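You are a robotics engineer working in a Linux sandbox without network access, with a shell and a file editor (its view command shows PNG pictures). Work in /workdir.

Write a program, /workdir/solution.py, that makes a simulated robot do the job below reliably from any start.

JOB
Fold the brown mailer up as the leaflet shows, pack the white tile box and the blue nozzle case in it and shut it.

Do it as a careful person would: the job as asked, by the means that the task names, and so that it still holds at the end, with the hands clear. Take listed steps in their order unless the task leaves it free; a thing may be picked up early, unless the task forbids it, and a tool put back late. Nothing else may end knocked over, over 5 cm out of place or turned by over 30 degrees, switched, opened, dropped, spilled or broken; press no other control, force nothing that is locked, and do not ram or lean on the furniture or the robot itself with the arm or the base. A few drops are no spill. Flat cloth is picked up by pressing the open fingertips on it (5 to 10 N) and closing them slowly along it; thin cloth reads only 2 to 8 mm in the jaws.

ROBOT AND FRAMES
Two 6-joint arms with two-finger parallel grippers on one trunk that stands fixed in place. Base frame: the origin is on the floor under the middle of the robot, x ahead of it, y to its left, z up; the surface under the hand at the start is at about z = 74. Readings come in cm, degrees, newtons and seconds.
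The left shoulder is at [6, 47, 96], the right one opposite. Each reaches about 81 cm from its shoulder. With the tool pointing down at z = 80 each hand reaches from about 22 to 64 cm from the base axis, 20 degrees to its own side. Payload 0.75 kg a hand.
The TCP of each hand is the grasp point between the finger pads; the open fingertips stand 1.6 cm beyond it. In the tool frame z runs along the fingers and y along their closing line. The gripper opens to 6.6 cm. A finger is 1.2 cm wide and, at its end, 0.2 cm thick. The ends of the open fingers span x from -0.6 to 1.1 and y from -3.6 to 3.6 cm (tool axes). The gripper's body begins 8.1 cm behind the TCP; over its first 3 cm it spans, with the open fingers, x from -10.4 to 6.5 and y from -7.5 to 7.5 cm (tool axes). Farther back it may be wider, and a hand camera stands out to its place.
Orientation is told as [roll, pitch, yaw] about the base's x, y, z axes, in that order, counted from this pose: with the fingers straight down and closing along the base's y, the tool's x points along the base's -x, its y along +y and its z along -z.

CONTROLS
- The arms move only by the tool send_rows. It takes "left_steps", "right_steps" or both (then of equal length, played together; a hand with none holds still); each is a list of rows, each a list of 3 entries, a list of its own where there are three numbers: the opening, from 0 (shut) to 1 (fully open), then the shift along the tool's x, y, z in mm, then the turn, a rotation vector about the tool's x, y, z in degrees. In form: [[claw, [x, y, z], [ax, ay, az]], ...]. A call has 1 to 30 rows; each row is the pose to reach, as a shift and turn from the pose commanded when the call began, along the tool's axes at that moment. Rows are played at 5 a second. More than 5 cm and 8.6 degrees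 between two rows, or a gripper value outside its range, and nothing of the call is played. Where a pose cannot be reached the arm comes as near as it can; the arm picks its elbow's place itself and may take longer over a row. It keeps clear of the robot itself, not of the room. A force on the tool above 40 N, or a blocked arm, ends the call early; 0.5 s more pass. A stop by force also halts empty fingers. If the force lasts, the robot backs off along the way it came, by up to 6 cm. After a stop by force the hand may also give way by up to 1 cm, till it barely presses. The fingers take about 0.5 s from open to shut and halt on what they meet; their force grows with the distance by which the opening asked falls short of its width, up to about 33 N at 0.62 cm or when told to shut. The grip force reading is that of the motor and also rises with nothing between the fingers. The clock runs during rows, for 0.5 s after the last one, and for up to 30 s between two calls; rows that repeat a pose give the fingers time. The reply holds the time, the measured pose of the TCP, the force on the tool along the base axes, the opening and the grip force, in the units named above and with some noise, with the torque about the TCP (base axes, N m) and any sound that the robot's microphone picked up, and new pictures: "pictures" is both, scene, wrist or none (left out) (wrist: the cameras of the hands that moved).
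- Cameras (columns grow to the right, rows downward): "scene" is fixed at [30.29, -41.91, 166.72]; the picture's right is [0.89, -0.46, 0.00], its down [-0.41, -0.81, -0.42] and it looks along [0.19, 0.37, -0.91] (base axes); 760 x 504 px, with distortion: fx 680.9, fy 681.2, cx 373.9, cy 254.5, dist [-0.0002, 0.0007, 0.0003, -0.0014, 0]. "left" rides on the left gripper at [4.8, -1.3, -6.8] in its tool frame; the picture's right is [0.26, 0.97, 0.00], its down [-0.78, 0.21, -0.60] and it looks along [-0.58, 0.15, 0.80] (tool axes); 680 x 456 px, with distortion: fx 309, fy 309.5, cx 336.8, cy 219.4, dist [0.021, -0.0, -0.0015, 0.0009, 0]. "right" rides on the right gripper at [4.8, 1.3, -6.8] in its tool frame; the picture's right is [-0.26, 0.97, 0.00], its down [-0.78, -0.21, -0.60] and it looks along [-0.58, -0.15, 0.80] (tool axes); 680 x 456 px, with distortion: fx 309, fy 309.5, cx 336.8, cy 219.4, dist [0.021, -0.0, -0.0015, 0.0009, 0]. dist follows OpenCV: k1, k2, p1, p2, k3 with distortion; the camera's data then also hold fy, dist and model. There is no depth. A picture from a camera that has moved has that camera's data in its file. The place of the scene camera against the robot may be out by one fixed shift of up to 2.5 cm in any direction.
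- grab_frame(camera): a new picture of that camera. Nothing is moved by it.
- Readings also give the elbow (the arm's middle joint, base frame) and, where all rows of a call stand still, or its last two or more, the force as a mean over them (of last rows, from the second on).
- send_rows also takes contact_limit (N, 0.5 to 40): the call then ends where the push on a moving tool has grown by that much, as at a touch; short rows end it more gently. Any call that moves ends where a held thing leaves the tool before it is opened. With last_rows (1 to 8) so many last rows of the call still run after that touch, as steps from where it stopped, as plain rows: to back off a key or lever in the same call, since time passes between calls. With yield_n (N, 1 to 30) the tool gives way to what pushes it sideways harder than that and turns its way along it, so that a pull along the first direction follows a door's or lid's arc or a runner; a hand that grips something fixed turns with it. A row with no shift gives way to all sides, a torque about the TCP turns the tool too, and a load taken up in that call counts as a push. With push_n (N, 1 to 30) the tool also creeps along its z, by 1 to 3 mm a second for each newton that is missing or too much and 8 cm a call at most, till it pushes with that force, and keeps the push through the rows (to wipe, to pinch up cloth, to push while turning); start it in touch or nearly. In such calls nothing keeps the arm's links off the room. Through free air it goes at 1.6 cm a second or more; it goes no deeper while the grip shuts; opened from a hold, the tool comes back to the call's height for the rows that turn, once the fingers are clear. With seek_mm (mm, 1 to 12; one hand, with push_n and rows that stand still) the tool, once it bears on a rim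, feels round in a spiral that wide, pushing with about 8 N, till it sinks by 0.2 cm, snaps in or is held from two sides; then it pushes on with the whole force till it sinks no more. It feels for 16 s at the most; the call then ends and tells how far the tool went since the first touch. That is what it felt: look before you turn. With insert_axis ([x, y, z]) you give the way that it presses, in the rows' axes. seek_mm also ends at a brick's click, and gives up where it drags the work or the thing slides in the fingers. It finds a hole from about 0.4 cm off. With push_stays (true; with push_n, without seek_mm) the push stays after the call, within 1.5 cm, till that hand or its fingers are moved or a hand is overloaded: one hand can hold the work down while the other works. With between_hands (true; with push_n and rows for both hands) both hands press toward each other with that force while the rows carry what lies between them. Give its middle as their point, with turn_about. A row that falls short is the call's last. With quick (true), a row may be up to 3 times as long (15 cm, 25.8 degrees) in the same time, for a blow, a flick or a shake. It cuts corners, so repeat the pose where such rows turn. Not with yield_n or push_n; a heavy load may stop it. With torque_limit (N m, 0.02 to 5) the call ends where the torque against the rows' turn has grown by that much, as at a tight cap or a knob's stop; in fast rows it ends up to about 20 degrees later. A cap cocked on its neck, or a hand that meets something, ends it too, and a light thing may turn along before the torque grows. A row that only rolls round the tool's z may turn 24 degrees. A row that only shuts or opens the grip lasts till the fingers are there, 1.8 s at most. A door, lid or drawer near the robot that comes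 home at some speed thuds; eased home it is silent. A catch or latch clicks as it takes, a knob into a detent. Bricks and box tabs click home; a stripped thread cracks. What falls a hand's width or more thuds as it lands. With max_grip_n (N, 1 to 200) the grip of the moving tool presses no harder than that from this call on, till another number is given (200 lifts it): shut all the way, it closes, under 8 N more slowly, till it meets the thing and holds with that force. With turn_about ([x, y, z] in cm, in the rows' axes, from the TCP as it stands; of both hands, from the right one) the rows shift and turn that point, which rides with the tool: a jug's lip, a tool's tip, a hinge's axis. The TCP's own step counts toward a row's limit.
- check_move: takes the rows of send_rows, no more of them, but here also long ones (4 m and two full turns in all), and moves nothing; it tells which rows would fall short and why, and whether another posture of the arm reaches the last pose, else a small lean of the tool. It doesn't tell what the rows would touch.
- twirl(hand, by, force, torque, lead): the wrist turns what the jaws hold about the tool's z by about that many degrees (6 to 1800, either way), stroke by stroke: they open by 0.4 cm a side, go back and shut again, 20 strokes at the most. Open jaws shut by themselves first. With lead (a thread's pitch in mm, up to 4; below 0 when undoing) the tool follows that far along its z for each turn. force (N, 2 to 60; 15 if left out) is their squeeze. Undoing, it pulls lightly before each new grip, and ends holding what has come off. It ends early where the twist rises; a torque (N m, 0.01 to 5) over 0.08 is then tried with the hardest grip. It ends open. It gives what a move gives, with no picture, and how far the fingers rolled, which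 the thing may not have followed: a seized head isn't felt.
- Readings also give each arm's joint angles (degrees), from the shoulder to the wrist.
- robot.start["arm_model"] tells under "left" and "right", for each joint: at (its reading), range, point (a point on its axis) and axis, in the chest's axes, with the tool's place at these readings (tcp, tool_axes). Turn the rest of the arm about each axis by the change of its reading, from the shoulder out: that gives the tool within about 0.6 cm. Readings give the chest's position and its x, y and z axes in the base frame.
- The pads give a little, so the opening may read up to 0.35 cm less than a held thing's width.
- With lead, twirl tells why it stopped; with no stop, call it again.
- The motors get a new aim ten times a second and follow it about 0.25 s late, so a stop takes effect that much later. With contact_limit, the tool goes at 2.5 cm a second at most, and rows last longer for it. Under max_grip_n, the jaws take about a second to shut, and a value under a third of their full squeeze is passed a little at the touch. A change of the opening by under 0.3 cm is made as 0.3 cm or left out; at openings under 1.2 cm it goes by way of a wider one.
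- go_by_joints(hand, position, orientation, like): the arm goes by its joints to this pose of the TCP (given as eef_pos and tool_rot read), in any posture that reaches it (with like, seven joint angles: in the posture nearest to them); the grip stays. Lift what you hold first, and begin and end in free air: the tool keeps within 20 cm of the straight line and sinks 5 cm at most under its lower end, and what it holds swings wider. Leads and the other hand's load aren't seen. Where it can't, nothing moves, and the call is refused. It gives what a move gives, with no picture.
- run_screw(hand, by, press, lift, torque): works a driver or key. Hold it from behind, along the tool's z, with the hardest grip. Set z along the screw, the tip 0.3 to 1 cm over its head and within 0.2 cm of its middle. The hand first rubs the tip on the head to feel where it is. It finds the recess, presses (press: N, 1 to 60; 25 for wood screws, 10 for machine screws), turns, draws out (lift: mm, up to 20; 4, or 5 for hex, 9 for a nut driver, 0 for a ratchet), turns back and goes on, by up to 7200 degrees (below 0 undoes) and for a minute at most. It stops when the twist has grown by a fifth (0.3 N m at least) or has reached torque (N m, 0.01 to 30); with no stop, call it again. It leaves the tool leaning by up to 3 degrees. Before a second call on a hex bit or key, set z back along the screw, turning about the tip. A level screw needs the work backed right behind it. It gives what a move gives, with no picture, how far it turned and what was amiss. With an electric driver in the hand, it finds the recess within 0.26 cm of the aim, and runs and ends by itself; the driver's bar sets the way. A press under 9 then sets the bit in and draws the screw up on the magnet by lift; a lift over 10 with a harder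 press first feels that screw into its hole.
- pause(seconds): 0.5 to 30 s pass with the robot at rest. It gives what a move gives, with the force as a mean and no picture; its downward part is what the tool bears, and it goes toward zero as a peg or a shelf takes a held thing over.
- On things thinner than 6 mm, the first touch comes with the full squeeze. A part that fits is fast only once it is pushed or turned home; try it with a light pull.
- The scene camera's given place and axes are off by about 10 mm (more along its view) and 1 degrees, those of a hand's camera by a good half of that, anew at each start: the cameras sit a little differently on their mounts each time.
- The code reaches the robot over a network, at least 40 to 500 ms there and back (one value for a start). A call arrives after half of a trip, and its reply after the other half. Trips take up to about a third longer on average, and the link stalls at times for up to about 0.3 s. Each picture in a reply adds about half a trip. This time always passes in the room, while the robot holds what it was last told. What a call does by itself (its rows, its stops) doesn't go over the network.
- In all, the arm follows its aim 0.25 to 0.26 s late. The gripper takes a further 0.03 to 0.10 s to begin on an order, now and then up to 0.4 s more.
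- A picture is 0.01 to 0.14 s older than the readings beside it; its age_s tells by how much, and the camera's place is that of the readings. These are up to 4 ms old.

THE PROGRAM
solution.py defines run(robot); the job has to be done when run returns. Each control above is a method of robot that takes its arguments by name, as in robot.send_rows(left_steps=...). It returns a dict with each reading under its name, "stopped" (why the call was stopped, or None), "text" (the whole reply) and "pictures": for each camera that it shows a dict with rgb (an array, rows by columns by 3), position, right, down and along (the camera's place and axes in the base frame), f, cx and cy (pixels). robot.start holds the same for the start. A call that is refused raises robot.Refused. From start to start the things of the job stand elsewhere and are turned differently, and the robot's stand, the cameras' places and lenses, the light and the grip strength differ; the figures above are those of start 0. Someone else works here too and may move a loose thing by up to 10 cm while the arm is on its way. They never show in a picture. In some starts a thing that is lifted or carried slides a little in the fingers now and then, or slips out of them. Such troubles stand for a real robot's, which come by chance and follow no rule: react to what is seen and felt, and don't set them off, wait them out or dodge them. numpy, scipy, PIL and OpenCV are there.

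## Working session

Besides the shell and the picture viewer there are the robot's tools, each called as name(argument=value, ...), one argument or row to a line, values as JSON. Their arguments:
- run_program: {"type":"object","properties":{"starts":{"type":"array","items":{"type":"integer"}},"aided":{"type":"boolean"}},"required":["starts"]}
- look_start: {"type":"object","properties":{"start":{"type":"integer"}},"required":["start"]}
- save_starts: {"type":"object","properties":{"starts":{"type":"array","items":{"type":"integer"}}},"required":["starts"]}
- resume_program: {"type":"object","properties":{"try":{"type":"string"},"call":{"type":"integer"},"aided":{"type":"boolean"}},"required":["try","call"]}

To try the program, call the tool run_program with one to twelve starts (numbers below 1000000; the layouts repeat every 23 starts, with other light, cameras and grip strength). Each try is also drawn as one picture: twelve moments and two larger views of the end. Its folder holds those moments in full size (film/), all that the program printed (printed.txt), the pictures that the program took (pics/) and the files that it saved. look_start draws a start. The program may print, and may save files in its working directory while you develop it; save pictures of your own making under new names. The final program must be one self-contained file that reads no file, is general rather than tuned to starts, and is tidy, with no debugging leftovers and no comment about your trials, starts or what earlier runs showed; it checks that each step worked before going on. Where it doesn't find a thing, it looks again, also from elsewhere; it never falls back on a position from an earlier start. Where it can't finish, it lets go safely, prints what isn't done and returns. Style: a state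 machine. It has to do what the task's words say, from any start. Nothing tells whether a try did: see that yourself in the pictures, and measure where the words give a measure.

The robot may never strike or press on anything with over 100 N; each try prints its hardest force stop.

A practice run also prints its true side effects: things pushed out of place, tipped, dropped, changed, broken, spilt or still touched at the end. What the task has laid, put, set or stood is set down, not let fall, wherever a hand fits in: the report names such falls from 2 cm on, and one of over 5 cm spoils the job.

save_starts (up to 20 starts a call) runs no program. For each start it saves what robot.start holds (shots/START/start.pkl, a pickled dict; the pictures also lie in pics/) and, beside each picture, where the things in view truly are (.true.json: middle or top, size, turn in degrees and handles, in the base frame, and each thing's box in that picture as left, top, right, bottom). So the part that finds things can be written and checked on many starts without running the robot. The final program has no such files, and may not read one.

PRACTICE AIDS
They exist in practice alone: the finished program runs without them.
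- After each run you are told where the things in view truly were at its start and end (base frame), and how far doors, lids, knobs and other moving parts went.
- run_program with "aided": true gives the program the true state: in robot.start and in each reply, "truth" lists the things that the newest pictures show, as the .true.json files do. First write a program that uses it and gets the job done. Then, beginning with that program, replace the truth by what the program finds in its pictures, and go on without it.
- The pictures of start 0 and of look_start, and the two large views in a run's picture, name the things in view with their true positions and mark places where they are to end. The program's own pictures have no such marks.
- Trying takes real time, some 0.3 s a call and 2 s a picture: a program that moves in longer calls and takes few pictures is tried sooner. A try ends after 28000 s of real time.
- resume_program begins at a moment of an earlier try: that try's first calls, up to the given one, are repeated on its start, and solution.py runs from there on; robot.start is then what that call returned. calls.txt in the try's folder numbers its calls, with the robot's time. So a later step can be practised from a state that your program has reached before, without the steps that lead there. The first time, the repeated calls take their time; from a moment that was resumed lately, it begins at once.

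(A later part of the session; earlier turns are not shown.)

```bash
cd /workdir; cat src/f_job.py | head -420
```

```text
# --------------------------------------------------------------------- job

class State(Enum):
    """The steps of the job in their order; each says what it is to achieve."""
    SURVEY = "find the mailer and the things"
    CLEAR = "make room for the folding"
    CENTRE = "slide the blank between the hands"
    CALIBRATE = "measure the hands against the blank"
    FRONT = "fold the front wall up"
    BACK = "fold the back wall up"
    RIGHT_EARS = "fold the right ears in"
    LEFT_EARS = "fold the left ears in"
    LEFT_SIDE = "fold and lock the left side wall"
    SQUARE = "set the back wall upright"
    RIGHT_SIDE = "fold and lock the right side wall"
    SEAT = "press both side walls home"
    PACK_TILES = "pack the tile box"
    PACK_NOZZLES = "pack the nozzle case"
    RIGHT_WING = "bend the lid's right wing"
    LEFT_WING = "bend the lid's left wing"
    TUCK = "bend the tuck flap"
    SHUT = "shut the lid"
    DONE = "leave the hands clear"


ATTEMPTS = 5
# The pose of the mailer that suits both arms best, and the room that the hands need low over the table around it.
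BEST_X = 36.1
HANDS_ROOM = ((-4, 9, 35), (9, 21, 25))
# Azimuth, elevation and roll of the hand for the calibration pictures.
FIRST_VIEWS = ((0, 80, -90), (30, 55, -90), (0, 55, -140), (0, 35, 180), (0, 70, 180), (0, 85, 0))
SECOND_VIEWS = ((0, 85, -40), (0, 50, -90), (45, 50, -90), (40, 50, -150), (0, 20, 180), (0, 55, 150), (0, 70, 180))
# Places on the blank where a fingertip can drag it.
DRAG_POINTS = [(x, y * s) for x, y in ((0, 5), (0, 11.5), (0, 18), (7.7, 5.5), (15, 4), (22, 2)) for s in (1, -1)]


class Job(Bench):
    """The state machine. A step raises Trouble where it has not worked, and is then tried anew."""

    def __init__(self, robot):
        super().__init__(robot)
        self.state = State.SURVEY
        self.attempts = Counter()
        self.clearance = None
        self.parked = {}

    def steps(self):
        """What each state does. A step may give the state to go to; else the next one follows."""
        return {
            State.SURVEY: self.survey,
            State.CLEAR: self.make_room,
            State.CENTRE: self.centre,
            State.CALIBRATE: self.refine_calibration,
            State.FRONT: lambda: self.raise_front("right"),
            State.BACK: lambda: self.raise_back("left"),
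            State.RIGHT_EARS: lambda: self.fold_ears("right"),
            State.LEFT_EARS: lambda: self.fold_ears("left"),
            State.LEFT_SIDE: lambda: self.fold_side("left"),
            State.SQUARE: lambda: self.square_back("left"),
            State.RIGHT_SIDE: lambda: self.fold_side("right"),
            State.SEAT: self.seat_sides,
            State.PACK_TILES: lambda: self.pack(TILES, 2.5),
            State.PACK_NOZZLES: lambda: self.pack(NOZZLES, -2.9),
            State.RIGHT_WING: lambda: self.fold_wing("right"),
            State.LEFT_WING: lambda: self.fold_wing("left"),
            State.TUCK: lambda: self.fold_tuck("left"),
            State.SHUT: lambda: self.shut("left"),
        }

    def run(self):
        order, steps = list(State), self.steps()
        while self.state is not State.DONE and self.attempts[self.state] < ATTEMPTS:
            self.attempts[self.state] += 1
            try:
                self.state = steps[self.state]() or order[order.index(self.state) + 1]
            except (Trouble, self.robot.Refused) as trouble:
                print(f"Could not {self.state.value}: {trouble}.")
                self.let_go()
        with suppress(Trouble, self.robot.Refused):
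            self.stand_back(*LOOKOUTS[0])
        if self.state is State.DONE:
            print("The mailer is folded, packed and shut.")
        else:
            print("Not done: " + "; ".join(state.value for state in order[order.index(self.state):-1]) + ".")

    def let_go(self):
        """Free both hands, the holding one last, and see how the mailer has been left."""
        for hand in sorted(SIDE, key=lambda hand: hand == self.holder):
            with suppress(Trouble, self.robot.Refused):
                self.put_back(hand)
            with suppress(Trouble, self.robot.Refused):
                self.withdraw(hand)
        self.holder = None
        if self.workplace:
            doubts = self.mailer.doubt
            doubts.update({crease: max(doubt, 15) for crease, doubt in doubts.items() if doubt > .1})
            with suppress(Trouble, self.robot.Refused):
                self.inspect(*SIDE)

    # Getting ready

    def survey(self):
        for lookout in LOOKOUTS:
            self.stand_back(*lookout)
            blank, scenes = Mailer(vec(36, 0, TABLE), 0), [self.cameras.view("scene")]
            if blank.search(scenes[0], 40, 180) > .4:
                break
        else:
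            raise Trouble("the mailer is not to be seen")
        self.cameras.start_series(blank)
        self.cameras.sight(scenes[0])
        for hand, s in SIDE.items():
            middle = blank.origin + 4 * blank.axes[:, 0]
            target = vec(np.clip(middle[0], 38, 42), s * np.clip(s * middle[1] + 5, -10, 22), TABLE)
            for angles in FIRST_VIEWS:
                key = self.from_base(self.cameras.key(hand, aim(hand, *angles), target, 26))
                if self.posture(hand, key) is not None:
                    self.travel({hand: [key]})
                    self.cameras.sight(self.cameras.view(hand))
            scenes.append(self.cameras.view("scene"))
            self.stand_back(*LOOKOUTS[hand == "right"])
        self.adopt(self.cameras.calibrate())
        scenes.append(self.cameras.view("scene"))
        for view in scenes:
            view.position, view.axes = scenes[-1].position, scenes[-1].axes
        self.find(TILES, NOZZLES)
        self.clearance = TableMap(scenes, self.mailer, self.places.values())
        self.workplace = self.choose_workplace()

    def choose_workplace(self):
        """The pose near the best one in which the base lies well on the table and the lid runs into nothing."""
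        def cost(blank):
            base, *_, lid, tuck = blank.polygons()[:5]
            want = np.r_[3 - self.clearance(base), .5 - self.clearance(np.vstack([lid, tuck]))]
            return 2 * max(0, want.max()) + abs(blank.origin[1])

        return min((Mailer(vec(BEST_X, y, TABLE), 0) for y in range(-3, 2)), key=cost)

    def on_the_way(self, share):
        """The blank after this share of its way to the workplace."""
        goal = self.workplace
        return Mailer(self.origin + share * (goal.origin - self.origin),
                      self.mailer.yaw + share * wrap(goal.yaw - self.mailer.yaw))

    def room_around(self, points):
        """How far points lie from where the blank will slide and the hands will work."""
        swept = np.vstack([POINTS[::3] @ blank.axes.T + blank.origin for blank in map(self.on_the_way, np.linspace(0, 1, 11))])
        x, y, _ = ((points - self.workplace.origin) @ self.workplace.axes).T
        return np.min([cKDTree(swept).query(points)[0]]
                      + [np.max([near - x, x - far, np.abs(y) - side], 0) for near, far, side in HANDS_ROOM], 0)

    def make_room(self):
        if not all(self.places.values()):
            self.find(TILES, NOZZLES)
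        for _ in range(4):
            in_the_way = [thing for thing, place in self.places.items() if self.room_around(place.p[None])[0] < 4.5
                          and not (thing in self.parked and norm(place.p - self.parked[thing]) < 3)]
            if not in_the_way:
                return
            self.park(in_the_way[0])
            self.find(TILES, NOZZLES)
        raise Trouble("a thing keeps getting in the way")

    def park(self, thing):
        """Move a thing to the nearest spot where it is out of the way."""
        hand = self.pick(thing)
        key, start = self.key(hand), self.loads[hand][1]
        spots = grid(vec(44, SIDE[hand] * 30), 30, 2, TABLE).reshape(-1, 3)
        room = np.min([self.room_around(spots) - 5.5, self.clearance(spots) - 5.5]
                      + [np.linalg.norm(spots - place.p, axis=1) - 12 for place in self.places.values() if place], 0)
        merit = 8 * np.minimum(room, 0) + np.minimum(room, 2) - np.linalg.norm(spots - start.p, axis=1) / 4
        places = (Place(p, -25 * SIDE[hand]) for p in spots[np.argsort(-merit)] if 28 < p[0] < 57)
        place = next(place for place in places if self.reaches(hand, place))
        goal = self.from_base(thing_key(hand, place, GRASP_HEIGHT, 0))
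        self.go({hand: [shifted(key, 2.6 * EZ), shifted(goal, 2.6 * EZ)]}, step=1.5)
        self.set_down(hand, thing, goal)
        self.parked[thing] = place.p

    def plan_drag(self):
        """Where on the blank each hand presses, and what share of the way they can take it."""
        for share in (1, .6, .3):
            ends = [self.mailer, self.on_the_way(share)]
            usable = {hand: [point for point in DRAG_POINTS if all(self.can_drag(hand, blank, point) for blank in ends)]
                      for hand in SIDE}

            def merit(pair):
                left, right = vec(*pair[0], 0), vec(*pair[1], 0)
                apart = min((blank.axes @ (left - right))[1] for blank in ends)
                return min(apart, 22) - .3 * norm((left + right) / 2 - 2 * EX) if apart > 12 else -np.inf

            pairs = [(left, right) for left in usable["left"] for right in usable["right"]]
            if pairs and max(map(merit, pairs)) > -np.inf:
                return dict(zip(SIDE, max(pairs, key=merit))), share
        raise Trouble("the hands cannot both reach the blank")

    def can_drag(self, hand, blank, point):
        p = blank.origin + blank.axes @ vec(*point, 0)
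        return p[0] > 27 and self.posture(hand, self.drag_key(hand, blank, point, -2)) is not None

    def drag_key(self, hand, blank, point, height=0, force=ZERO):
        p = blank.origin + blank.axes @ vec(*point, CARD + height)
        return self.from_base(Key(p, aim(hand, 0, 68, 180), 0, force))

    def centre(self):
        for tolerance in (.8, .8, 1, 1.3, 1.6, 2, 2):
            if self.look(shift=1) > 3:
                return State.CLEAR
            if self.strayed() < tolerance:
                return None
            points, share = self.plan_drag()
            self.travel({hand: [self.drag_key(hand, self.mailer, points[hand], 5)] for hand in SIDE})
            if self.look() > 1.5:
                return State.CLEAR
            self.go({hand: [self.drag_key(hand, self.mailer, points[hand], *down) for down in ((1,), (0,), (0, -6 * EZ))]
                     for hand in SIDE}, step=1.2)
            way, paths = [self.on_the_way(u) for u in np.linspace(0, share, 5)], {}
            for hand, point in points.items():
                paths[hand] = [self.drag_key(hand, b, point, 0, -6 * EZ + 2 * unit(
                    b.origin - a.origin + (b.axes - a.axes) @ vec(*point, 0))) for a, b in zip(way, way[1:])]
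            self.go(paths, dwell=1)
            self.go({hand: [self.drag_key(hand, way[-1], points[hand], height) for height in (0, 5)] for hand in SIDE}, step=2)
            self.adopt(way[-1])
        raise Trouble("the blank does not stay where it is put")

    def refine_calibration(self):
        self.cameras.start_series(self.mailer)
        for angles in SECOND_VIEWS:
            self.travel({hand: [self.cameras.key(hand, aim(hand, *angles), vec(3, 11 * s, 0), 23)] for hand, s in SIDE.items()})
            for hand in SIDE:
                self.cameras.sight(self.cameras.view(hand))
        self.travel({hand: [self.vantage(hand)] for hand in SIDE})
        for camera in ("scene", *SIDE):
            self.cameras.sight(self.cameras.view(camera))
        self.adopt(self.cameras.calibrate())

    # Front and back wall

    def raise_front(self, hand):
        """One hand holds the base down. The other lifts the wall's edge by friction, then gets under it."""
        other, s = OTHER[hand], SIDE[hand]
        prying = leaning(-10, aim(hand, 0, 70, 180))
        # Friction holds only while the blank stands still, so the first hold is in line with the push.
        in_line = Key(vec(1.6, 4.2 * s, 5), leaning(16, aim(other, 0, 56, 180)), 0)
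        aside = Key(vec(.8, -.5 * s, 4), aim(other, 0, 65, 180), 0)
        over_edge = Key(vec(-7.5, 8 * s, 5 + 6 * sin(self.mailer["front"])), prying, 1)
        flat = self.mailer["front"] < 5
        self.travel({other: [in_line if flat else aside], hand: [over_edge]})
        require(self.look() < 1, "the blank has been moved")
        if flat:
            if self.strayed() > 2.5:
                return State.CENTRE
            self.press_base(other, in_line)
            for depth in (-.1, .05, -.2):
                self.pry(hand, prying, 0, 33, depth)
                self.mailer.expect("front", 8, 6)
                self.look(hand)
                if self.mailer["front"] > 5:
                    break
            else:
                raise Trouble("its edge stays on the table")
            self.lift(other, 3 * EZ)
        self.press_base(other, aside)
        self.look(hand)
        self.pry(hand, prying, self.mailer["front"], 85)
        self.mailer.expect("front", 40, 25)
        self.go(self.braced(hand, [wall_key(hand, 86, .3, height=4.2), wall_key(hand, 88, .2)]), step=.4)
        self.pinch_wall(hand, 88)
        self.lift(other, vec(0, -5 * s, 7))
        return None

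    def pry(self, hand, R, start, end, depth=0):
        """Swing the front wall up with one pad pressed against its edge; the finger is aimed this deep into the table."""
        hinge, length = vec(-4.64, 4.8 * SIDE[hand], 0), 6.06
        beyond = min(1.3, 1.3 * length * sin(start))

        def outward(angle):
            return vec(-cos(angle), 0, sin(angle))

        def force(angle):
            lift = np.clip((angle - start - 4) / 4, 0, 2.5)
            return -np.interp(angle, (15, 60), (7, 3.2)) * outward(angle) + lift * outward(angle + 90)

        def key(angle, gap=0, rise=0, push=ZERO, grip=1):
            at = finger_key(hinge + length * outward(angle) + beyond * R[:, 2] + vec(-gap, 0, rise), R, grip, -EX, push)
            return shifted(at, max(0, finger_key(rise * EZ, R, grip, -EX).p[2] - at.p[2]) * EZ)

        self.go({hand: [key(start, .8, 2.5), key(start, .6, 1)]}, step=2)
        self.settle(hand)
        self.go({hand: [key(start, .5, rise) for rise in (.6, .3, -depth)]})
        self.go(self.braced(hand, [key(start, gap, -depth) for gap in (.25, 0)]
                            + [key(start, 0, -depth, share * force(start)) for share in (.25, .5, .75, 1)]))
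        angles = [angle for angle in start + np.degrees(np.r_[.15:1.1:.15, 1.3:9:.3] / length) if angle <= max(end, start + 2)]
        self.go(self.braced(hand, [key(a, push=force(a), grip=np.interp(a, (50, 85), (1, .5))) for a in angles]))
        if end < 80:
            last = angles[-1]
            self.go(self.braced(hand, [key(last, push=force(last) / 2), key(last), key(last, .5), key(last, 1.2)]))

    def wing_state(self, hand):
        return self.mailer["back"], self.mailer["back"] + self.mailer["lid"], self.mailer[hand + " wing"]

    def take_wing(self, hand, back, slope, wing):
        """Pinch a wing that stands off the table, tilting it to this angle. Tells where on it the fingers are."""
        def key(grip, y=9):
            return wing_key(hand, *self.wing_state(hand), grip, y=y)._replace(R=wing_key(hand, back, slope, wing, 0).R)

        self.travel({hand: [shifted(key(.6, 15), 2 * EZ)]})
        self.go({hand: [key(.6, 13.5), key(.6), key(.2)]}, step=1.5)
        self.pinch(hand, wing_key(hand, back, slope, wing, 0))
        return self.grip_on_wing(hand, back, slope, wing)

    def grip_on_wing(self, hand, back, slope, wing):
        R, t = wing_pose(hand, back, slope - back, wing)
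        x, y, _ = R.T @ (self.at(hand) - t)
        return {"x": x, "y": abs(y)}

    def raise_back(self, hand):
        """Draw the back wall well past upright by a wing of the lid, so that it stays up."""
        other, s = OTHER[hand], SIDE[hand]
        pressing = Key(vec(-2.7, 1.5 * s, 8), leaning(-10, aim(other, 0, 68, 180)), 0)
        flat = self.mailer["back"] < 12
        if flat:
            under = [finger_key(vec(15, s * y, z), wing_key(hand, 0, 0, 42, 0).R, .5, -EZ)
                     for y, z in ((14.5, 5), (14, .7), (10.3, .7))]
            self.take_wall(other)
            self.travel({hand: under[:2]})
            self.slip_under(hand, under[2], 10)
            self.go({other: [self.held(100, press=6), self.held(130, press=6)]}, dwell=1)
            self.go({other: [self.held(90, press=4), self.held(72), self.held(72, .35)]}, dwell=1)
            self.go({other: [self.held(72, .35, height=8), pressing]}, step=2)
            self.holder = None
            self.mailer.expect("front", 68, 4)
            self.mailer.expect(hand + " wing", 8, 4)
            self.mailer.expect("back", 2, 2)
            self.mailer.expect("lid", 0, 2)
            self.look()
        else:
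            self.travel({other: [shifted(pressing, 2 * EZ)]})
        self.press_base(other, pressing)
        start = self.mailer["back"]
        if flat:
            self.go({hand: [wing_key(hand, 4, 4, 38, .4, x=13.8, y=8.2)]})
            require(norm(self.lag(hand)) < 2.2, "the fingers have not got far enough onto the wing")
            self.pinch(hand, wing_key(hand, 3, 3, 38, 0, x=13.8, y=8.2), 33)
            grip = self.grip_on_wing(hand, 1, 3, 38)
        else:
            grip = self.take_wing(hand, *self.wing_state(hand)[:2], 34)

        def path(back):
            along, across = vec(cos(back), 0, sin(back)), vec(-sin(back), 0, cos(back))
            force = -np.interp(back, (6, 30), (0, 2.5)) * along + np.interp(back, (3, 15, 40, 65, 110, 150), (0, 2, 2.5, 3.8, 4.2, 6)) * across
            slope = np.interp(back, (0, 25, 45, 70, 120, 158), (0, 24, 34, 36, 44, 56))
            return wing_key(hand, back, slope, np.interp(back, (6, 45, 110, 158), (38, 30, 27, 30)), 0, force, **grip)

        for crease, angle, doubt in (("back", 45, 20), ("lid", -30, 15), (hand + " wing", 17, 5)):
            self.mailer.expect(crease, angle, doubt)
        self.follow(hand, path, [angle for angle in (18, 35, 50, 65, 82, 99, 116, 134, 152) if angle > start + 5])
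        rest = wing_key(hand, 80, 34, 25, 0, **grip)
        easing = [wing_key(hand, 125, 46, 27, 0, -2 * EZ, **grip), wing_key(hand, 100, 38, 25, 0, -EZ, **grip)]
        self.go(self.braced(hand, easing + [rest, rest._replace(grip=.4)]), step=1)
        self.go({hand: [wing_key(hand, 80, 34, 25, .4, x=13.8, y=14)]}, step=2)
        self.lift(other, 8 * EZ)
        self.mailer.expect("back", 68, 12)
        self.mailer.expect("lid", -44, 8)
        for side in SIDE:
            self.mailer.expect(side + " back ear", -14, 10)
        self.inspect(*SIDE)
        require(self.mailer["back"] > 56, "it has sprung back")

    def slip_under(self, hand, key, tilt):
        """The holding hand tips the mailer, so that the other can get a finger under its far side."""
        self.go({self.holder: [self.held(), self.held(tilt=tilt)]}, turn=3)
        self.go({hand: [key]})
        self.go({self.holder: [self.held(), self.held(88, press=13)]}, turn=3)

    def follow(self, hand, path, marks):
        """Go along a path from mark to mark, pushing the harder the more the hand trails."""
        push = 0
        for mark in marks:
            key, ahead = path(mark), unit(path(mark + .5).p - path(mark - .5).p)
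            for _ in range(3):
                self.go(self.braced(hand, [key._replace(force=key.force + push * ahead)]), step=.6)
                behind = self.lag(hand) @ ahead
                push = np.clip(push + 1.2 * behind, -2, 4)
                if behind < .7:
                    break

    # Ears and side walls

    def fold_ears(self, hand):
        self.take_wall(OTHER[hand])
        for _ in range(3):
            if self.mailer[hand + " back ear"] < 35:
                self.fold_back_ear(hand)
            if self.mailer[hand + " front ear"] < 55:
                self.flatten_ear(hand, "front")
            self.inspect(hand)
            if self.mailer[hand + " back ear"] >= 35 and self.mailer[hand + " front ear"] >= 55:
                return
        raise Trouble("an ear still stands out")

    def fold_back_ear(self, hand):
        """Push a back ear round from the side, low enough for the fingers to pass under the lid's wing."""
        ear, R, rest = hand + " back ear", aim(hand, 0, 38, -90), self.mailer["back"]

        def key(angle, back, along=3, gap=0, push=0):
            x = np.interp(back, (55, 75), (7.5, 6.9))
            p, n = spot({"back": back, ear: angle}, ear, x, (8 + along) * SIDE[hand], -.1 - gap)
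            p = p - .45 * n
            return pad_key(vec(*p[:2], max(p[2], 1.3)), R, 0, push * n)

        start = min(self.mailer[ear], 0) - 5
        first, last = key(start, rest, 3.6, 1.2 - 1.8 * sin(start)), key(70, rest, gap=1.5)
        self.travel({hand: [shifted(first, -4 * R[:, 2])]})
        self.go({hand: [first]}, step=1.5)
        self.mailer.expect(ear, 58, 32)
        self.go({hand: [key(start + 10, rest, 3.2), key(20, 80, push=1), key(50, 80, push=1.2), key(90, 78, 2.7, push=1.2),
                        key(130, 70, 3.2, push=1.2)]})
        if norm(self.lag(hand)) > 2:
```

```bash
cd /workdir; sed -n 420,740p src/f_job.py
```

```text
        if norm(self.lag(hand)) > 2:
            self.mailer.expect(ear, 15, 25)
        self.go({hand: [key(95, rest, 2.8), last, shifted(last, -3 * R[:, 2])]}, step=1.5)
        self.mailer.expect("back", min(rest, 63), 10)

    def flatten_ear(self, hand, wall):
        """From above, push an ear of an upright wall nearly flat on it, so that it springs back to about square."""
        ear, s = f"{hand} {wall} ear", 1 if wall == "back" else -1
        R = leaning(-24 if wall == "back" else 8, aim(hand, 0, 72, -90))

        def key(angle, gap=0, rise=0, push=0):
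            p, n = spot({wall: 90, ear: angle}, ear, 8.4 * s, 11 * SIDE[hand], -.1 - gap)
            return pad_key(p - .55 * n + rise * EZ, R, 0, push * n)

        start = max(-5, min(self.mailer[ear] - 25, 40))
        self.travel({hand: [key(start, .8, 4.5)]})
        self.go({hand: [key(start, .8)]}, step=2)
        self.mailer.expect(ear, 82, 12 if start > 0 else 28)
        self.go(self.braced(hand, [key(a, push=np.interp(a, (110, 170), (0, 3))) for a in range(10, 171, 20) if a > start]), dwell=1)
        self.go(self.braced(hand, [key(150), key(130), key(130, rise=4.5)]), step=1.5)

    def fold_side(self, hand):
        creases = [f"{hand} {name}" for name in ("outer", "top", "inner")]
        self.take_wall(OTHER[hand])
        if self.mailer[creases[0]] < 15 and self.mailer["back"] > 78:
            self.flatten_ear(hand, "back")
        for _ in range(2):
            outer, top, inner = (self.mailer[crease] for crease in creases)
            for crease, angle in zip(creases, (50, 45, 40)):
                self.mailer.expect(crease, angle, 20)
            if top + inner < 50:
                self.roll_side(hand, outer, top, inner)
            else:
                self.gather_side(hand, outer)
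            clicked = self.latch(hand)
            for crease, angle in zip(creases, (90, 85, 95) if clicked else (54, 50, 50)):
                self.mailer.expect(crease, angle, 4 if clicked else 18)
            self.inspect(hand)
            outer, top, inner = (self.mailer[crease] for crease in creases)
            if outer > 80 and top + inner > 150:
                break
        else:
            raise Trouble("its tab has not caught")
        for crease in creases + [hand + " front ear", hand + " back ear"]:
            self.mailer.expect(crease, 90, .01)

    def roll_side(self, hand, outer, top, inner):
        """Raise the outer wall and roll the inner wall over the ears."""
        s = SIDE[hand]
        stages = [(25, 15, 0, 45, 0, 3.5), (55, 18, 0, 45, 0, 3), (90, 20, 5, 45, 0, 2.5), (90, 20, 5, 45, .85, 2.5),
                  (90, 50, 10, 50, .9, 2.5), (90, 85, 10, 58, .85, 2.8), (90, 90, 40, 68, .7, 3.5), (90, 80, 80, 75, .4, 3.6)]
        if outer < 15:
            under = [Key(vec(.45, s * y, z), aim(hand, 0, 45, -90), 0) for y, z in ((23, 7), (23, .7), (19.2, .7))]
            self.travel({hand: under[:1]})
            self.go({hand: under[1:2]}, step=2)
            self.slip_under(hand, under[2], 8)
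        else:
            behind = flap_key(hand, outer, top, inner, 45, 0, 2.5, 1.5)
            self.travel({hand: [shifted(behind, vec(0, 3 * s, 3))]})
            self.go({hand: [behind]}, step=1)
        for stage in stages[0 if outer < 15 else 1:]:
            self.go({hand: [flap_key(hand, *stage)], self.holder: [self.held(87 if stage[0] < 90 else 90, press=12)]}, step=.6)

    def gather_side(self, hand, outer):
        """Take a side that has been rolled and has sprung back between the fingers again."""
        behind = outer_key(hand, outer, 30, 1, 2)
        self.travel({hand: [shifted(behind, vec(0, 4 * SIDE[hand], 2))]})
        self.go({hand: [behind], self.holder: [self.held(press=12)]}, step=1.5)
        stages = ((outer, 30, 1), (max(outer, 75), 38, 1), (90, 45, 1), (90, 60, .85), (90, 70, .65), (90, 76, .4))
        self.go({hand: [outer_key(hand, *stage) for stage in stages]}, step=.5, turn=4)

    def latch(self, hand):
        """Squeeze the double wall and rock it, which works the inner wall down. Tells whether the tab clicked."""
        s, clicks = SIDE[hand], self.clicks

        def rock(*stages):
            for elevation, grip in stages:
                key = Key(vec(.45, s * (7.9 if elevation > 85 else 7.6), 2.9), aim(hand, 0, elevation, -90), grip)
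                self.go({hand: [key]}, turn=3, dwell=1, max_grip_n=25)

        rock((88, 0))
        for _ in range(4):
            if self.clicks > clicks:
                break
            rock(*((88, .3), (78, .33), (78, 0)) if self.arms[hand].width < 1.15 else ((80, 0), (72, 0)), (84, 0), (93, 0))
        self.go({hand: [Key(vec(.45, s * 8, 2.9), aim(hand, 0, 90, -90), .45)]}, dwell=2)
        self.lift(hand, 6.5 * EZ)
        return self.clicks > clicks

    def seat(self, *hands):
        """Press on top of side walls, so that their tabs are right home."""
        tops = {hand: pad_key(vec(0, 7.85 * SIDE[hand], 6.35), aim(hand, 0, 74, -90)) for hand in hands}
        self.travel({hand: [shifted(top, 4 * EZ)] for hand, top in tops.items()})
        self.go({hand: [shifted(top, .9 * EZ)] for hand, top in tops.items()}, step=2)
        self.settle(*hands)
        self.go({hand: [top, top._replace(force=-12 * EZ)] for hand, top in tops.items()}, dwell=1)
        self.go({hand: [top, shifted(top, 5 * EZ)] for hand, top in tops.items()}, step=2)

    def square_back(self, hand):
        self.take_wall(OTHER[hand])
        if self.mailer["back"] < 82:
            self.push_back_home(hand)
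            self.inspect(hand)
        if self.mailer["back"] < 82:
            self.mailer.expect("back", 80, 12)
            self.look(hand)
        require(self.mailer["back"] >= 82, "it has sprung back")
        self.seat(hand)

    def push_back_home(self, hand):
        """Push the back wall against the finished side wall by a wing of the lid. Rocking frees an ear that jams."""
        back, slope, wing = self.wing_state(hand)
        wing += 5
        grip = self.take_wing(hand, back, slope, wing)

        def push(*stages):
            for angle, force in stages:
                key = wing_key(hand, angle, 20, wing, 0, vec(-force, 0, -.2 * force), **grip)
                self.go(self.braced(hand, [key]), step=.4, dwell=1)

        self.go({self.holder: [self.held(press=15)]})
        self.mailer.expect("back", 80, 12)
        push(*(stage for stage in ((back + 6, 1), (70, 2)) if stage[0] > back))
        for easing in (2.5, 0, 0, 0, 0):
            push((77, easing), (83, 3), (88, 3.5), (92, 5))
            gave_way = self.lag(hand)[0] > .1
            push((92, 8))
            if gave_way:
                break
        rest = wing_key(hand, 88, 45, wing, 0, **grip)
        self.go(self.braced(hand, [wing_key(hand, 90, 20, wing, 0, **grip), rest, rest._replace(grip=.4)]))
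        self.go({hand: [wing_key(hand, 88, 45, wing, .4, x=13.8, y=15)], self.holder: [self.held(press=10)]}, step=2)
        self.mailer.expect("back", 87, 10)

    def seat_sides(self):
        self.leave_wall()
        self.travel({hand: [self.vantage(hand)] for hand in SIDE})
        self.look(*SIDE)
        self.seat(*SIDE)
        self.inspect(*SIDE)

    # Packing

    def lies_inside(self, thing):
        """Whether a thing lies on the base, clear of where the lid's flaps go."""
        place = self.places.get(thing)
        if not place:
            return False
        p, R = self.local(place.p, rot(place.yaw * EZ))
        x, y = np.abs(R[:2, :2]) @ (thing.length / 2, thing.width / 2)
        return -4.15 < p[0] - x and p[0] + x < 4.9 and abs(p[1]) + y < 6.9

    def pack(self, thing, y):
        if not self.places[thing]:
            self.find(thing)
        lies = self.axes.T @ (self.places[thing].p - self.origin)
        if abs(lies[0]) > 4.6 or abs(lies[1]) > 8:
            hand = self.carry_in(thing, y)
        else:
            hand = "left" if y > 0 else "right"
            if not self.lies_inside(thing):
                self.slide(hand, thing, [pad_key(vec(*p, CARD + thing.height), aim(hand, 0, 80, 180))
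                                         for p in (lies[:2], (.4, y))])
        self.inspect(hand)
        self.places[thing] = self.spot_thing(thing, (hand, "scene"), self.origin, 9, TABLE + CARD)
        require(self.lies_inside(thing), "it does not lie well in the mailer")

    def carry_in(self, thing, y):
        """Bring a thing low over the table to the mailer's side, and over the wall. Gives the hand that did it."""
        hand = self.pick(thing)

        def key(x, y, height):
            return self.from_base(thing_key(hand, Place(self.origin + self.axes @ vec(x, y, 0), self.mailer.yaw), height, 0))

        beside = 22 * SIDE[hand]
        self.go({hand: [shifted(self.key(hand), 2 * EZ), key(0, beside, 2.5)]}, step=1.5)
        self.check_grip(hand, thing)
        self.look(OTHER[hand])
        self.go({hand: [key(0, .8 * beside, 8.5), key(.4, y, 8.5)]}, step=2)
        self.look(OTHER[hand])
        self.set_down(hand, thing, key(.4, y, CARD + GRASP_HEIGHT))
        return hand

    # The lid

    def fold_wing(self, hand):
        self.take_wall(OTHER[hand])
        self.inspect(hand)
        if self.mailer[hand + " wing"] < 45:
            self.bend_wing(hand)
            self.inspect(hand)
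            require(self.mailer[hand + " wing"] > 40, "it has sprung back")
        if self.mailer[hand + " wing"] < 82:
            self.flatten_wing(hand)
            self.inspect(hand)
            require(self.mailer[hand + " wing"] > 78, "it has sprung back")

    def bend_wing(self, hand):
        """Take a wing from the lid's edge and turn it past the right angle."""
        s, (back, slope, wing) = SIDE[hand], self.wing_state(hand)

        def key(slope, wing, grip=0, gap=0):
            Q, t = wing_pose(hand, back, slope - back, wing)
            slant = np.interp(wing, (30, 115), (first_slant, 30))
            R = tool(-Q[:, 0] * cos(slant) - s * Q[:, 1] * sin(slant), s * Q[:, 1])
            return pad_key(Q @ vec(15.8, s * 9.9, CARD / 2) + t - gap * R[:, 2], R, grip)

        for first_slant in (34, 42, 50, 58):
            if self.posture(hand, shifted(key(slope, wing, .5, 4), .7 * EX)) is not None:
                break
        self.travel({hand: [shifted(key(slope, wing, .5, 4), vec(0, 3 * s, 3)), key(slope, wing, .5, 4)]})
        self.go({hand: [key(slope, wing, .5), key(slope, wing, .2)]}, step=1.5)
        self.pinch(hand, key(slope, wing), 33)
        self.mailer.expect(hand + " wing", 58, 15)
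        turning = [key(np.interp(a, (wing, 100), (slope, 68)), a) for a in (30, 50, 70, 90, 105, 112, 120) if a > wing]
        self.go({hand: [k for k in turning if self.posture(hand, shifted(k, .7 * EX)) is not None]}, dwell=1)
        self.go({hand: [key(62, 90), key(54, 60), key(54, 60, .3)]})
        self.go({hand: [key(54, 60, .3, 4.5)]}, step=2)

    def flatten_wing(self, hand):
        """Squeeze a bent wing flat on the lid, so that it springs back no farther than square."""
        s = SIDE[hand]
        Q, t = fold(self.mailer.angles)["lid"]

        def key(y, front, rear):
            p = Q @ vec(15.9, s * y, (front + rear) / 2) + t
            return pad_key(p, tool(-s * Q[:, 1], -Q[:, 0]), (front - rear) / 6.6)

        def swung(angle, rear):
            return key(7.2 + 3.6 * cos(angle), 3.6 * sin(angle) + .3, rear)

        self.travel({hand: [shifted(key(14, 3.4, -1.2), vec(0, 2 * s, 4)), key(14, 3.4, -1.2)]})
        self.go({hand: [key(9.5, 3.4, -1.2)]}, step=1.5, max_grip_n=20)
        self.mailer.expect(hand + " wing", 90, 12)
        self.go({hand: [swung(75, -1.1), swung(95, -1), swung(115, -.5), swung(135, -.1), swung(155, 0)]})
        self.go({hand: [key(3.6, CARD, CARD)]}, dwell=2)
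        self.go({hand: [swung(150, -.5), swung(120, -.9), swung(90, -1), key(12, 3.9, -1)]}, step=1.2)
        self.go({hand: [shifted(key(16, 3.9, -1), 4 * EZ)]}, step=3)

    def place_backstop(self, hand, *cameras):
        self.travel({hand: [backstop_key(hand, 2.2, 7.5)]})
        self.look(*cameras)
        self.go({hand: [backstop_key(hand, 1.2)]}, step=2)
        self.go({hand: [backstop_key(hand)]}, dwell=1)

    def fold_tuck(self, hand):
        """Bring the lid half over by the tuck flap and crease the flap there, against the other hand."""
        other = OTHER[hand]
        lid, tuck = self.mailer["back"] + self.mailer["lid"] - 90, self.mailer["tuck"]
        if lid < -15:
            self.take_wall(other)
        self.travel({hand: [tuck_key(hand, lid, tuck, .5, y=12)]})
        self.go({hand: [tuck_key(hand, lid, tuck, .5), tuck_key(hand, lid, tuck, .2)]}, step=1.5)
        self.pinch(hand, tuck_key(hand, lid, tuck), 25)
        self.mailer.expect("tuck", 45, 20)
        if self.holder:
            self.go({hand: [tuck_key(hand, -40, angle) for angle in (20, 40, 60, 85) if angle > tuck]}, dwell=1)
            self.leave_wall()
            self.travel({other: [self.vantage(other)]})
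        self.mailer.expect("lid", 0, 20)
        stages = ((-20, 85, 2), (0, 85, 3), (15, 80, 3), (28, 75, 2.5), (36, 75, 2), (42, 85, 2))
        self.go({hand: [tuck_key(hand, a, b, 0, -press * EZ) for a, b, press in stages if a > min(lid, 40)]})
        self.mailer.expect("lid", 47, 5)
        self.mailer.expect("tuck", 75, 8)
        self.look(other)
        self.place_backstop(other)
        self.go({hand: [tuck_key(hand, 42, 102, 0, vec(2.3, 0, -1.5))], other: [backstop_key(other, push=1.8)]}, dwell=1)
        self.go({hand: [tuck_key(hand, 22, 55), tuck_key(hand, 18, 52, .25)], other: [backstop_key(other)]}, dwell=1)
        self.go({hand: [tuck_key(hand, 16, 52, .25, y=12)]}, step=1.5)
        self.mailer.expect("lid", 11, 10)
        self.mailer.expect("tuck", 52, 10)
        self.inspect(hand)
        require(self.mailer["tuck"] > 35, "it has sprung back")

    def lead_tuck_in(self, hand):
        """Lead the tuck flap in behind the front wall with one finger, till the other finger bears on the lid."""
        other, s = OTHER[hand], SIDE[hand]
        if norm(self.key(other).p - backstop_key(other).p) > 3:
            self.place_backstop(other, hand)
        lid, tuck = self.mailer["back"] + self.mailer["lid"] - 90, self.mailer["tuck"]
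        above = guide_key(hand, lid, tuck, 12, 1, 2.5)
        self.travel({hand: [shifted(above, vec(0, 9 * s, 2)), above]})
        self.go({hand: [guide_key(hand, lid, tuck, 12, 1, .6)]}, step=1.5)
        self.settle(hand)
        self.mailer.expect("lid", 55, 20)
        self.mailer.expect("tuck", 65, 20)
        for stage in ((22, 54, 12, 1), (31, 58, 12, 1), (38, 63, 12, 1), (43, 70, 12, 1), (46, 78, 13, 1), (48, 88, 15, 1),
                      (49, 98, 17, 1), (50, 108, 20, .9), (52, 113, 21, .8), (56, 113, 21, .8), (60, 111, 21, .8)):
            if sum(stage[:2]) > lid + tuck:
                force = guide_force(*stage[:2])
                self.go({hand: [guide_key(hand, *stage, force=force)], other: [backstop_key(other, push=.8 * force[0])]},
                        step=.4, dwell=1)
        self.go({hand: [lid_key(hand, 61, 18, .8, 3.5)]}, step=.4, dwell=1)
        self.go({hand: [lid_key(hand, 62, 12, 1, 4)], other: [backstop_key(other)]}, step=.3, turn=3, dwell=1)
        self.go({other: [backstop_key(other, 2), backstop_key(other, 2.7, 7)]}, step=1.5)

    def shut(self, hand):
        """Press the lid home, then see from low down that it stays level with the walls."""
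        if self.mailer["back"] + self.mailer["lid"] < 152:
            self.lead_tuck_in(hand)
        else:
            self.travel({hand: [shifted(lid_key(hand, 66, 0, 1, 0), 3 * EZ)]})
        for angle, lean, press in ((66, 0, 4.5), (75, -8, 5), (84, -10, 6), (91, -10, 8), (92, -10, 12)):
            self.go({hand: [lid_key(hand, angle, lean, 1, press)]}, step=.4, turn=4, dwell=1)
        pressed_to = self.at(hand)[2]
        self.lift(hand, 8 * EZ)
        flaps = ("tuck", "left wing", "right wing")
        for crease in ("lid", *flaps):
            self.mailer.expect(crease, 90, 25)
        self.inspect(*SIDE, elevation=34)
        require(pressed_to < 7.2, "it does not go all the way down")
        require(self.mailer["back"] + self.mailer["lid"] > 173, "it has sprung open")
        require(min(self.mailer[flap] for flap in flaps) > 60, "a flap has stayed outside")


def run(robot):
    Job(robot).run()
```

```bash
cd /workdir; cat dev/lab.py; grep -n '!!\|TROUBLE\|^==' runs/061_start37/out.txt | cut -c1-330 | head -70
```

```text
"""development harness round the program in src/"""
import resource,sys,os,glob,pickle,builtins,copy,types,time,traceback
import numpy as np
np.set_printoptions(precision=2,suppress=True,linewidth=200)
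sys.path.insert(0,'/workdir/dev')
for _f in sorted(glob.glob(os.environ.get('SRC','/workdir/src')+'/*.py')): exec(compile(open(_f).read(),_f,'exec'),globals())
_out=None; DRY=False
def print(*a):
    global _out
    if DRY: return builtins.print(*a)
    _out=_out or open('out.txt','w'); builtins.print(*a,file=_out,flush=True)
SHORT={'front':'F','back':'B','lid':'L','tuck':'T'}
for _s in SIDE:
    for _n,_k in(('front ear','FE'),('back ear','BE'),('wing','W'),('outer','O'),('top','P'),('inner','I')): SHORT[f'{_s} {_n}']=_s[0]+_k
TRUE={'front wall':'front','back wall':'back','lid':'lid','tuck flap':'tuck'}
for _s in SIDE:
    for _n,_k in(('front ear','front ear'),('back ear','back ear'),('lid wing','wing'),('outer wall','outer'),('wall top','top'),('inner wall','inner')): TRUE[f'{_s} {_n}']=f'{_s} {_k}'
NAMES={TILES:'white tile box',NOZZLES:'blue nozzle case'}
class Stop(BaseException): pass
def where(depth=2):
    f=sys._getframe(depth); o=[]
    while f and len(o)<2:
        if f.f_code.co_filename.endswith(('e_bench.py','f_job.py')) and f.f_code.co_name not in('<lambda>','run'): o.append(f'{f.f_code.co_name}:{f.f_lineno}')
        f=f.f_back
    return '<'.join(o)
class LabCameras(Cameras):
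    def view(s,camera):
        v=super().view(camera); g=s.rig; v.number=g.pictures; g.pictures+=1; return v
    def sight(s,view):
        ok=super().sight(view); g=s.rig
        g.records.append(dict(kind='sight',n=g.n,ok=ok,views=[meta(view)],blank=s.blanks[-1],truth=g.T.get('brown mailer')))
        if not ok: print(f'   sight {view.camera} pic{view.number} REJECTED')
        return ok
    def calibrate(s):
        m=super().calibrate(); g=s.rig
        print('   calibrated',len(s.sightings),g.pose_error(m))
        for h,a in g.arms.items(): print('    ',h,a.errors)
        print('     scene',s.scene_errors); return m
def meta(v): return dict(number=v.number,camera=v.camera,position=v.position,axes=v.axes,play=v.play,joints=v.joints)
class LabJob(Job):
    stop_at=None; verbose=True
    def __init__(s,robot):
        s.n=0; s.pictures=0; s.A={}; s.T={}; s.last=dict(robot.start); s.last.pop('pictures',None); s.records=[]; s.fresh=set()
        super().__init__(robot); s.cameras.__class__=LabCameras; s.note(robot.start)
    def note(s,r):
        for t in r.get('truth',[]):
            s.T[t['name']]=t; n=t['name'].replace('brown mailer ','')
            if 'now' in t: s.A[TRUE.get(n,n)]=t['now']; s.fresh.add(TRUE.get(n,n))
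    def call(s,control,**k):
        if os.path.exists('/workdir/dev/deadline') and time.time()>float(open('/workdir/dev/deadline').read()): print('WALL CLOCK'); raise Stop()
        s.n+=1
        r=super().call(control,**k); s.last.update({k:v for k,v in r.items() if k not in('pictures','truth')})
        if control!='grab_frame': s.fresh=set()
        s.note(r)
        ex=[l for l in r.get('text','').split('\n') if l and not l.startswith(('time','left_','right_','chest','left joints','right joints','stops so far'))]
        if ex and control!='grab_frame': print('  !!',s.n,ex)
        if control=='send_rows' and s.verbose: s.show(where(),*[h for h in SIDE if h+'_steps' in k])
        return r
    def angles_text(s): return ' '.join(f"{SHORT.get(k,k)}={v:.0f}{'' if k in s.fresh else '?'}" for k,v in s.A.items() if abs(v)>1.5 and not(s.mailer and s.mailer.doubt.get(k,1)<.1 and abs(v-s.mailer[k])<6))
    def show(s,tag='',*hands):
        o=f" #{s.n} {s.last.get('time'):.0f}s {tag}"
        for h in hands: o+=f" |{h[0]}{s.at(h).round(1)} d{-s.lag(h).round(1)} F{(s.axes.T@s.last[h+'_contact_force']).round(0).astype(int)} w{s.last[h+'_gripper_width']}"
        m=s.T.get('brown mailer')
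        if m and s.mailer: o+=' |'+s.pose_error(s.mailer)
        print(o,s.angles_text())
    def pose_error(s,m):
        t=s.T.get('brown mailer')
        if not t: return f'at {m.origin[:2]} {m.yaw:.1f}'
        return f"err{(m.origin[:2]-t['centre'][:2]).round(1)} {wrap(m.yaw-t['yaw']-90):.0f}"+(f" tilt{t['tilt']}" if t['tilt'] else '')
    def look(s,*hands,**k):
        known=copy.deepcopy(s.mailer); views=[]; real=s.cameras.view
        def spy(c): views.append(real(c)); return views[-1]
        s.cameras.view=spy; t0=time.process_time()
        try: return super().look(*hands,**k)
        finally:
            del s.cameras.view; m=s.mailer; dt=time.process_time()-t0
            s.records.append(dict(kind='look',n=s.n,state=s.state.name,where=where(),known=known,views=[meta(v) for v in views],k=k,seen=copy.deepcopy(m),A={c:s.A[c] for c in s.fresh},truth=s.T.get('brown mailer'),keys={h:(s.arms[h].tip(s.arms[h].measured),s.arms[h].width) for h in SIDE}))
            o=[]
            for c in CREASES:
                if m.doubt[c]>.1 or abs(s.A.get(c,m[c])-m[c])>6:
                    tr=f'/{s.A[c]:.0f}' if c in s.fresh else ''
                    o.append(f"{SHORT[c]}={m[c]:.0f}{tr}"+('!' if tr and abs(s.A[c]-m[c])>6 else ''))
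            print(f"LOOK #{s.n} p{views[0].number if views else ''} {where()} {''.join(h[0] for h in hands)} {s.pose_error(m)} mis{[round(m.misfit(v)) for v in views]} {' '.join(o)} ({dt:.1f}s)")
    def spot_thing(s,thing,cameras,middle,reach,*a):
        n0=s.pictures; p=super().spot_thing(thing,cameras,middle,reach,*a); t=s.T.get(NAMES[thing])
        print(f"SPOT #{s.n} p{n0}-{s.pictures-1} {where()} {thing.name}",'NONE' if not p else f"{p.p} {p.yaw:.0f}"+(f" err{(p.p[:2]-t['centre'][:2]).round(2)} {wrap(p.yaw-t['yaw'],180):.0f}" if t else ''))
        return p
    def find(s,*things):
        n0=s.pictures
        try: return super().find(*things)
        finally:
            for thing in things:
                p=s.places[thing]; t=s.T.get(NAMES[thing])
                print(f"FIND #{s.n} p{n0}-{s.pictures-1} {thing.name}",'NONE' if not p else f"{p.p} {p.yaw:.0f}"+(f" err{(p.p[:2]-t['centre'][:2]).round(2)} {wrap(p.yaw-t['yaw'],180):.0f}" if t else ''))
    def choose_workplace(s):
        w=super().choose_workplace(); print('   workplace',w.origin); return w
    def steps(s):
        def wrapped(state,f):
            def g():
                s.checkpoint()
                if s.stop_at==state.name: raise Stop()
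                print(f"== {state.name} #{s.n} {s.last.get('time'):.0f}s {time.strftime('%H:%M')}",s.angles_text())
                try: return f()
                except Trouble as e:
                    print('TROUBLE',e,'at',[f'{x.name}:{x.lineno}' for x in traceback.extract_tb(e.__traceback__) if '/src' in x.filename][-5:]); raise
            return g
        return {k:wrapped(k,f) for k,f in super().steps().items()}
    def checkpoint(s):
        if DRY: return
        keep={k:s.__dict__.pop(k) for k in('robot','records')}
        pickle.dump(s,open(f'ck_{s.n}_{s.state.name}.pkl','wb')); s.__dict__.update(keep)
        pickle.dump(s.records,open('records.pkl','wb'))
def lab_run(robot,resume=None,stop_at=None,cls=None,before=None):
    if resume:
        g=pickle.load(open(glob.glob(f'/workdir/runs/{resume[0]}/ck_{resume[1]}_*.pkl')[0],'rb')); g.robot=robot; g.records=[]; g.pictures=0
        if cls: g.__class__=cls
    else: g=(cls or LabJob)(robot)
    g.stop_at=stop_at
    try:
        if before: before(g)
        g.run()
    except Stop: pass
    finally:
        print(f"== END #{g.n} {g.last.get('time')}s {g.state.name} tries",{k.name:v for k,v in g.attempts.items() if v>1},g.angles_text(),f'cpu {time.process_time():.0f} rss {resource.getrusage(0).ru_maxrss//1024}',time.strftime('%H:%M'))
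        g.checkpoint()
def load_view(run,m):
    import json
    f=[x for x in sorted(glob.glob(f'/workdir/runs/{run}/pics/*.png')) if not os.path.basename(x).startswith('000')][m['number']]
    assert m['camera'] in f,(f,m)
    c=json.load(open(f[:-3]+'json')); c['rgb']=cv2.imread(f)[...,::-1].copy()
    v=View(c,m['position'],m['axes'],m['play']); v.camera,v.joints,v.number,v.file,v.rgb=m['camera'],m['joints'],m['number'],f,c['rgb']; return v
1:== SURVEY #0 0s 22:57 
25:== CLEAR #33 51s 22:59 
41:  !! 50 ["left hand out of reach, approached as far as the arm can: row 5 (row 5: the arm would meet the robot's body; short by 0.7 cm and 0.0 degrees)"]
43:TROUBLE a move was cut short (out of reach) at ['make_room:162', 'park:168', 'pick:269', 'go:288', 'play:312']
51:== CLEAR #58 79s 23:00 
73:== CENTRE #78 106s 23:01 
81:== CALIBRATE #85 120s 23:02 
94:== FRONT #110 148s 23:03 
120:== BACK #137 198s 23:06 F=87
147:== RIGHT_EARS #165 245s 23:09 lBE=-9 F=67? B=71? rBE=-9 lW=17 L=-46
163:== LEFT_EARS #181 277s 23:11 rFE=91 lBE=-9 F=88 B=60 rBE=59 lW=17 L=-47
181:== LEFT_SIDE #199 315s 23:14 rFE=91 lBE=62 lFE=91 F=90 B=58 rBE=59 lW=17 L=-47
199:  !! 217 ['heard: click']
205:== SQUARE #222 354s 23:16 rFE=91 F=90 B=58 rBE=59 lW=17? L=-47?
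235:== RIGHT_SIDE #252 400s 23:20 rFE=91 F=89 B=89 rBE=59 lW=17 L=-46?
271:  !! 288 ['heard: click']
278:== SEAT #294 471s 23:25 F=90 B=89 lW=17 L=-46?
291:== PACK_TILES #310 492s 23:26 F=90? B=89? lW=17 L=-46
301:  !! 320 ["left hand out of reach, approached as far as the arm can: row 5 (row 5: the arm would meet the robot's body; short by 0.7 cm and 0.0 degrees)"]
303:TROUBLE a move was cut short (out of reach) at ['pack:577', 'carry_in:589', 'pick:269', 'go:288', 'play:312']
311:== PACK_TILES #328 512s 23:27 F=90? B=89? lW=17 L=-46
321:  !! 338 ["left hand out of reach, approached as far as the arm can: row 5 (row 5: the arm would meet the robot's body; short by 0.7 cm and 0.0 degrees)"]
323:TROUBLE a move was cut short (out of reach) at ['pack:577', 'carry_in:589', 'pick:269', 'go:288', 'play:312']
331:== PACK_TILES #346 533s 23:28 F=90? B=89? lW=17 L=-46
341:  !! 356 ["left hand out of reach, approached as far as the arm can: row 5 (row 5: the arm would meet the robot's body; short by 0.8 cm and 0.0 degrees)"]
343:TROUBLE a move was cut short (out of reach) at ['pack:577', 'carry_in:589', 'pick:269', 'go:288', 'play:312']
351:== PACK_TILES #364 554s 23:29 F=90? B=89? lW=17 L=-46
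360:  !! 373 ["left hand out of reach, approached as far as the arm can: row 5 (row 5: the arm would meet the robot's body; short by 0.5 cm and 0.0 degrees)"]
362:TROUBLE a move was cut short (out of reach) at ['pack:577', 'carry_in:589', 'pick:269', 'go:288', 'play:312']
364:  !! 374 ["left hand out of reach, approached as far as the arm can: row 1 (row 1: the arm would meet the robot's body; short by 0.3 cm and 0.0 degrees)"]
370:== PACK_TILES #380 571s 23:29 F=90? B=89? lW=17 L=-46
395:== PACK_NOZZLES #407 605s 23:31 F=90? B=89? lW=17 L=-46
423:== RIGHT_WING #437 643s 23:32 F=90? B=89? lW=17 L=-46
447:== LEFT_WING #463 695s 23:36 F=90 B=90 lW=17 L=-45 rW=90
473:== TUCK #491 752s 23:41 F=90 B=90 lW=91 L=-45 rW=90
492:== SHUT #511 795s 23:45 F=90 B=90 lW=91 L=11 T=54? rW=90
520:== END #539 844.2s DONE tries {'CLEAR': 2, 'PACK_TILES': 5} F=89 B=91 lW=90 L=92 T=88 rW=90 cpu 63 rss 303 23:48
```

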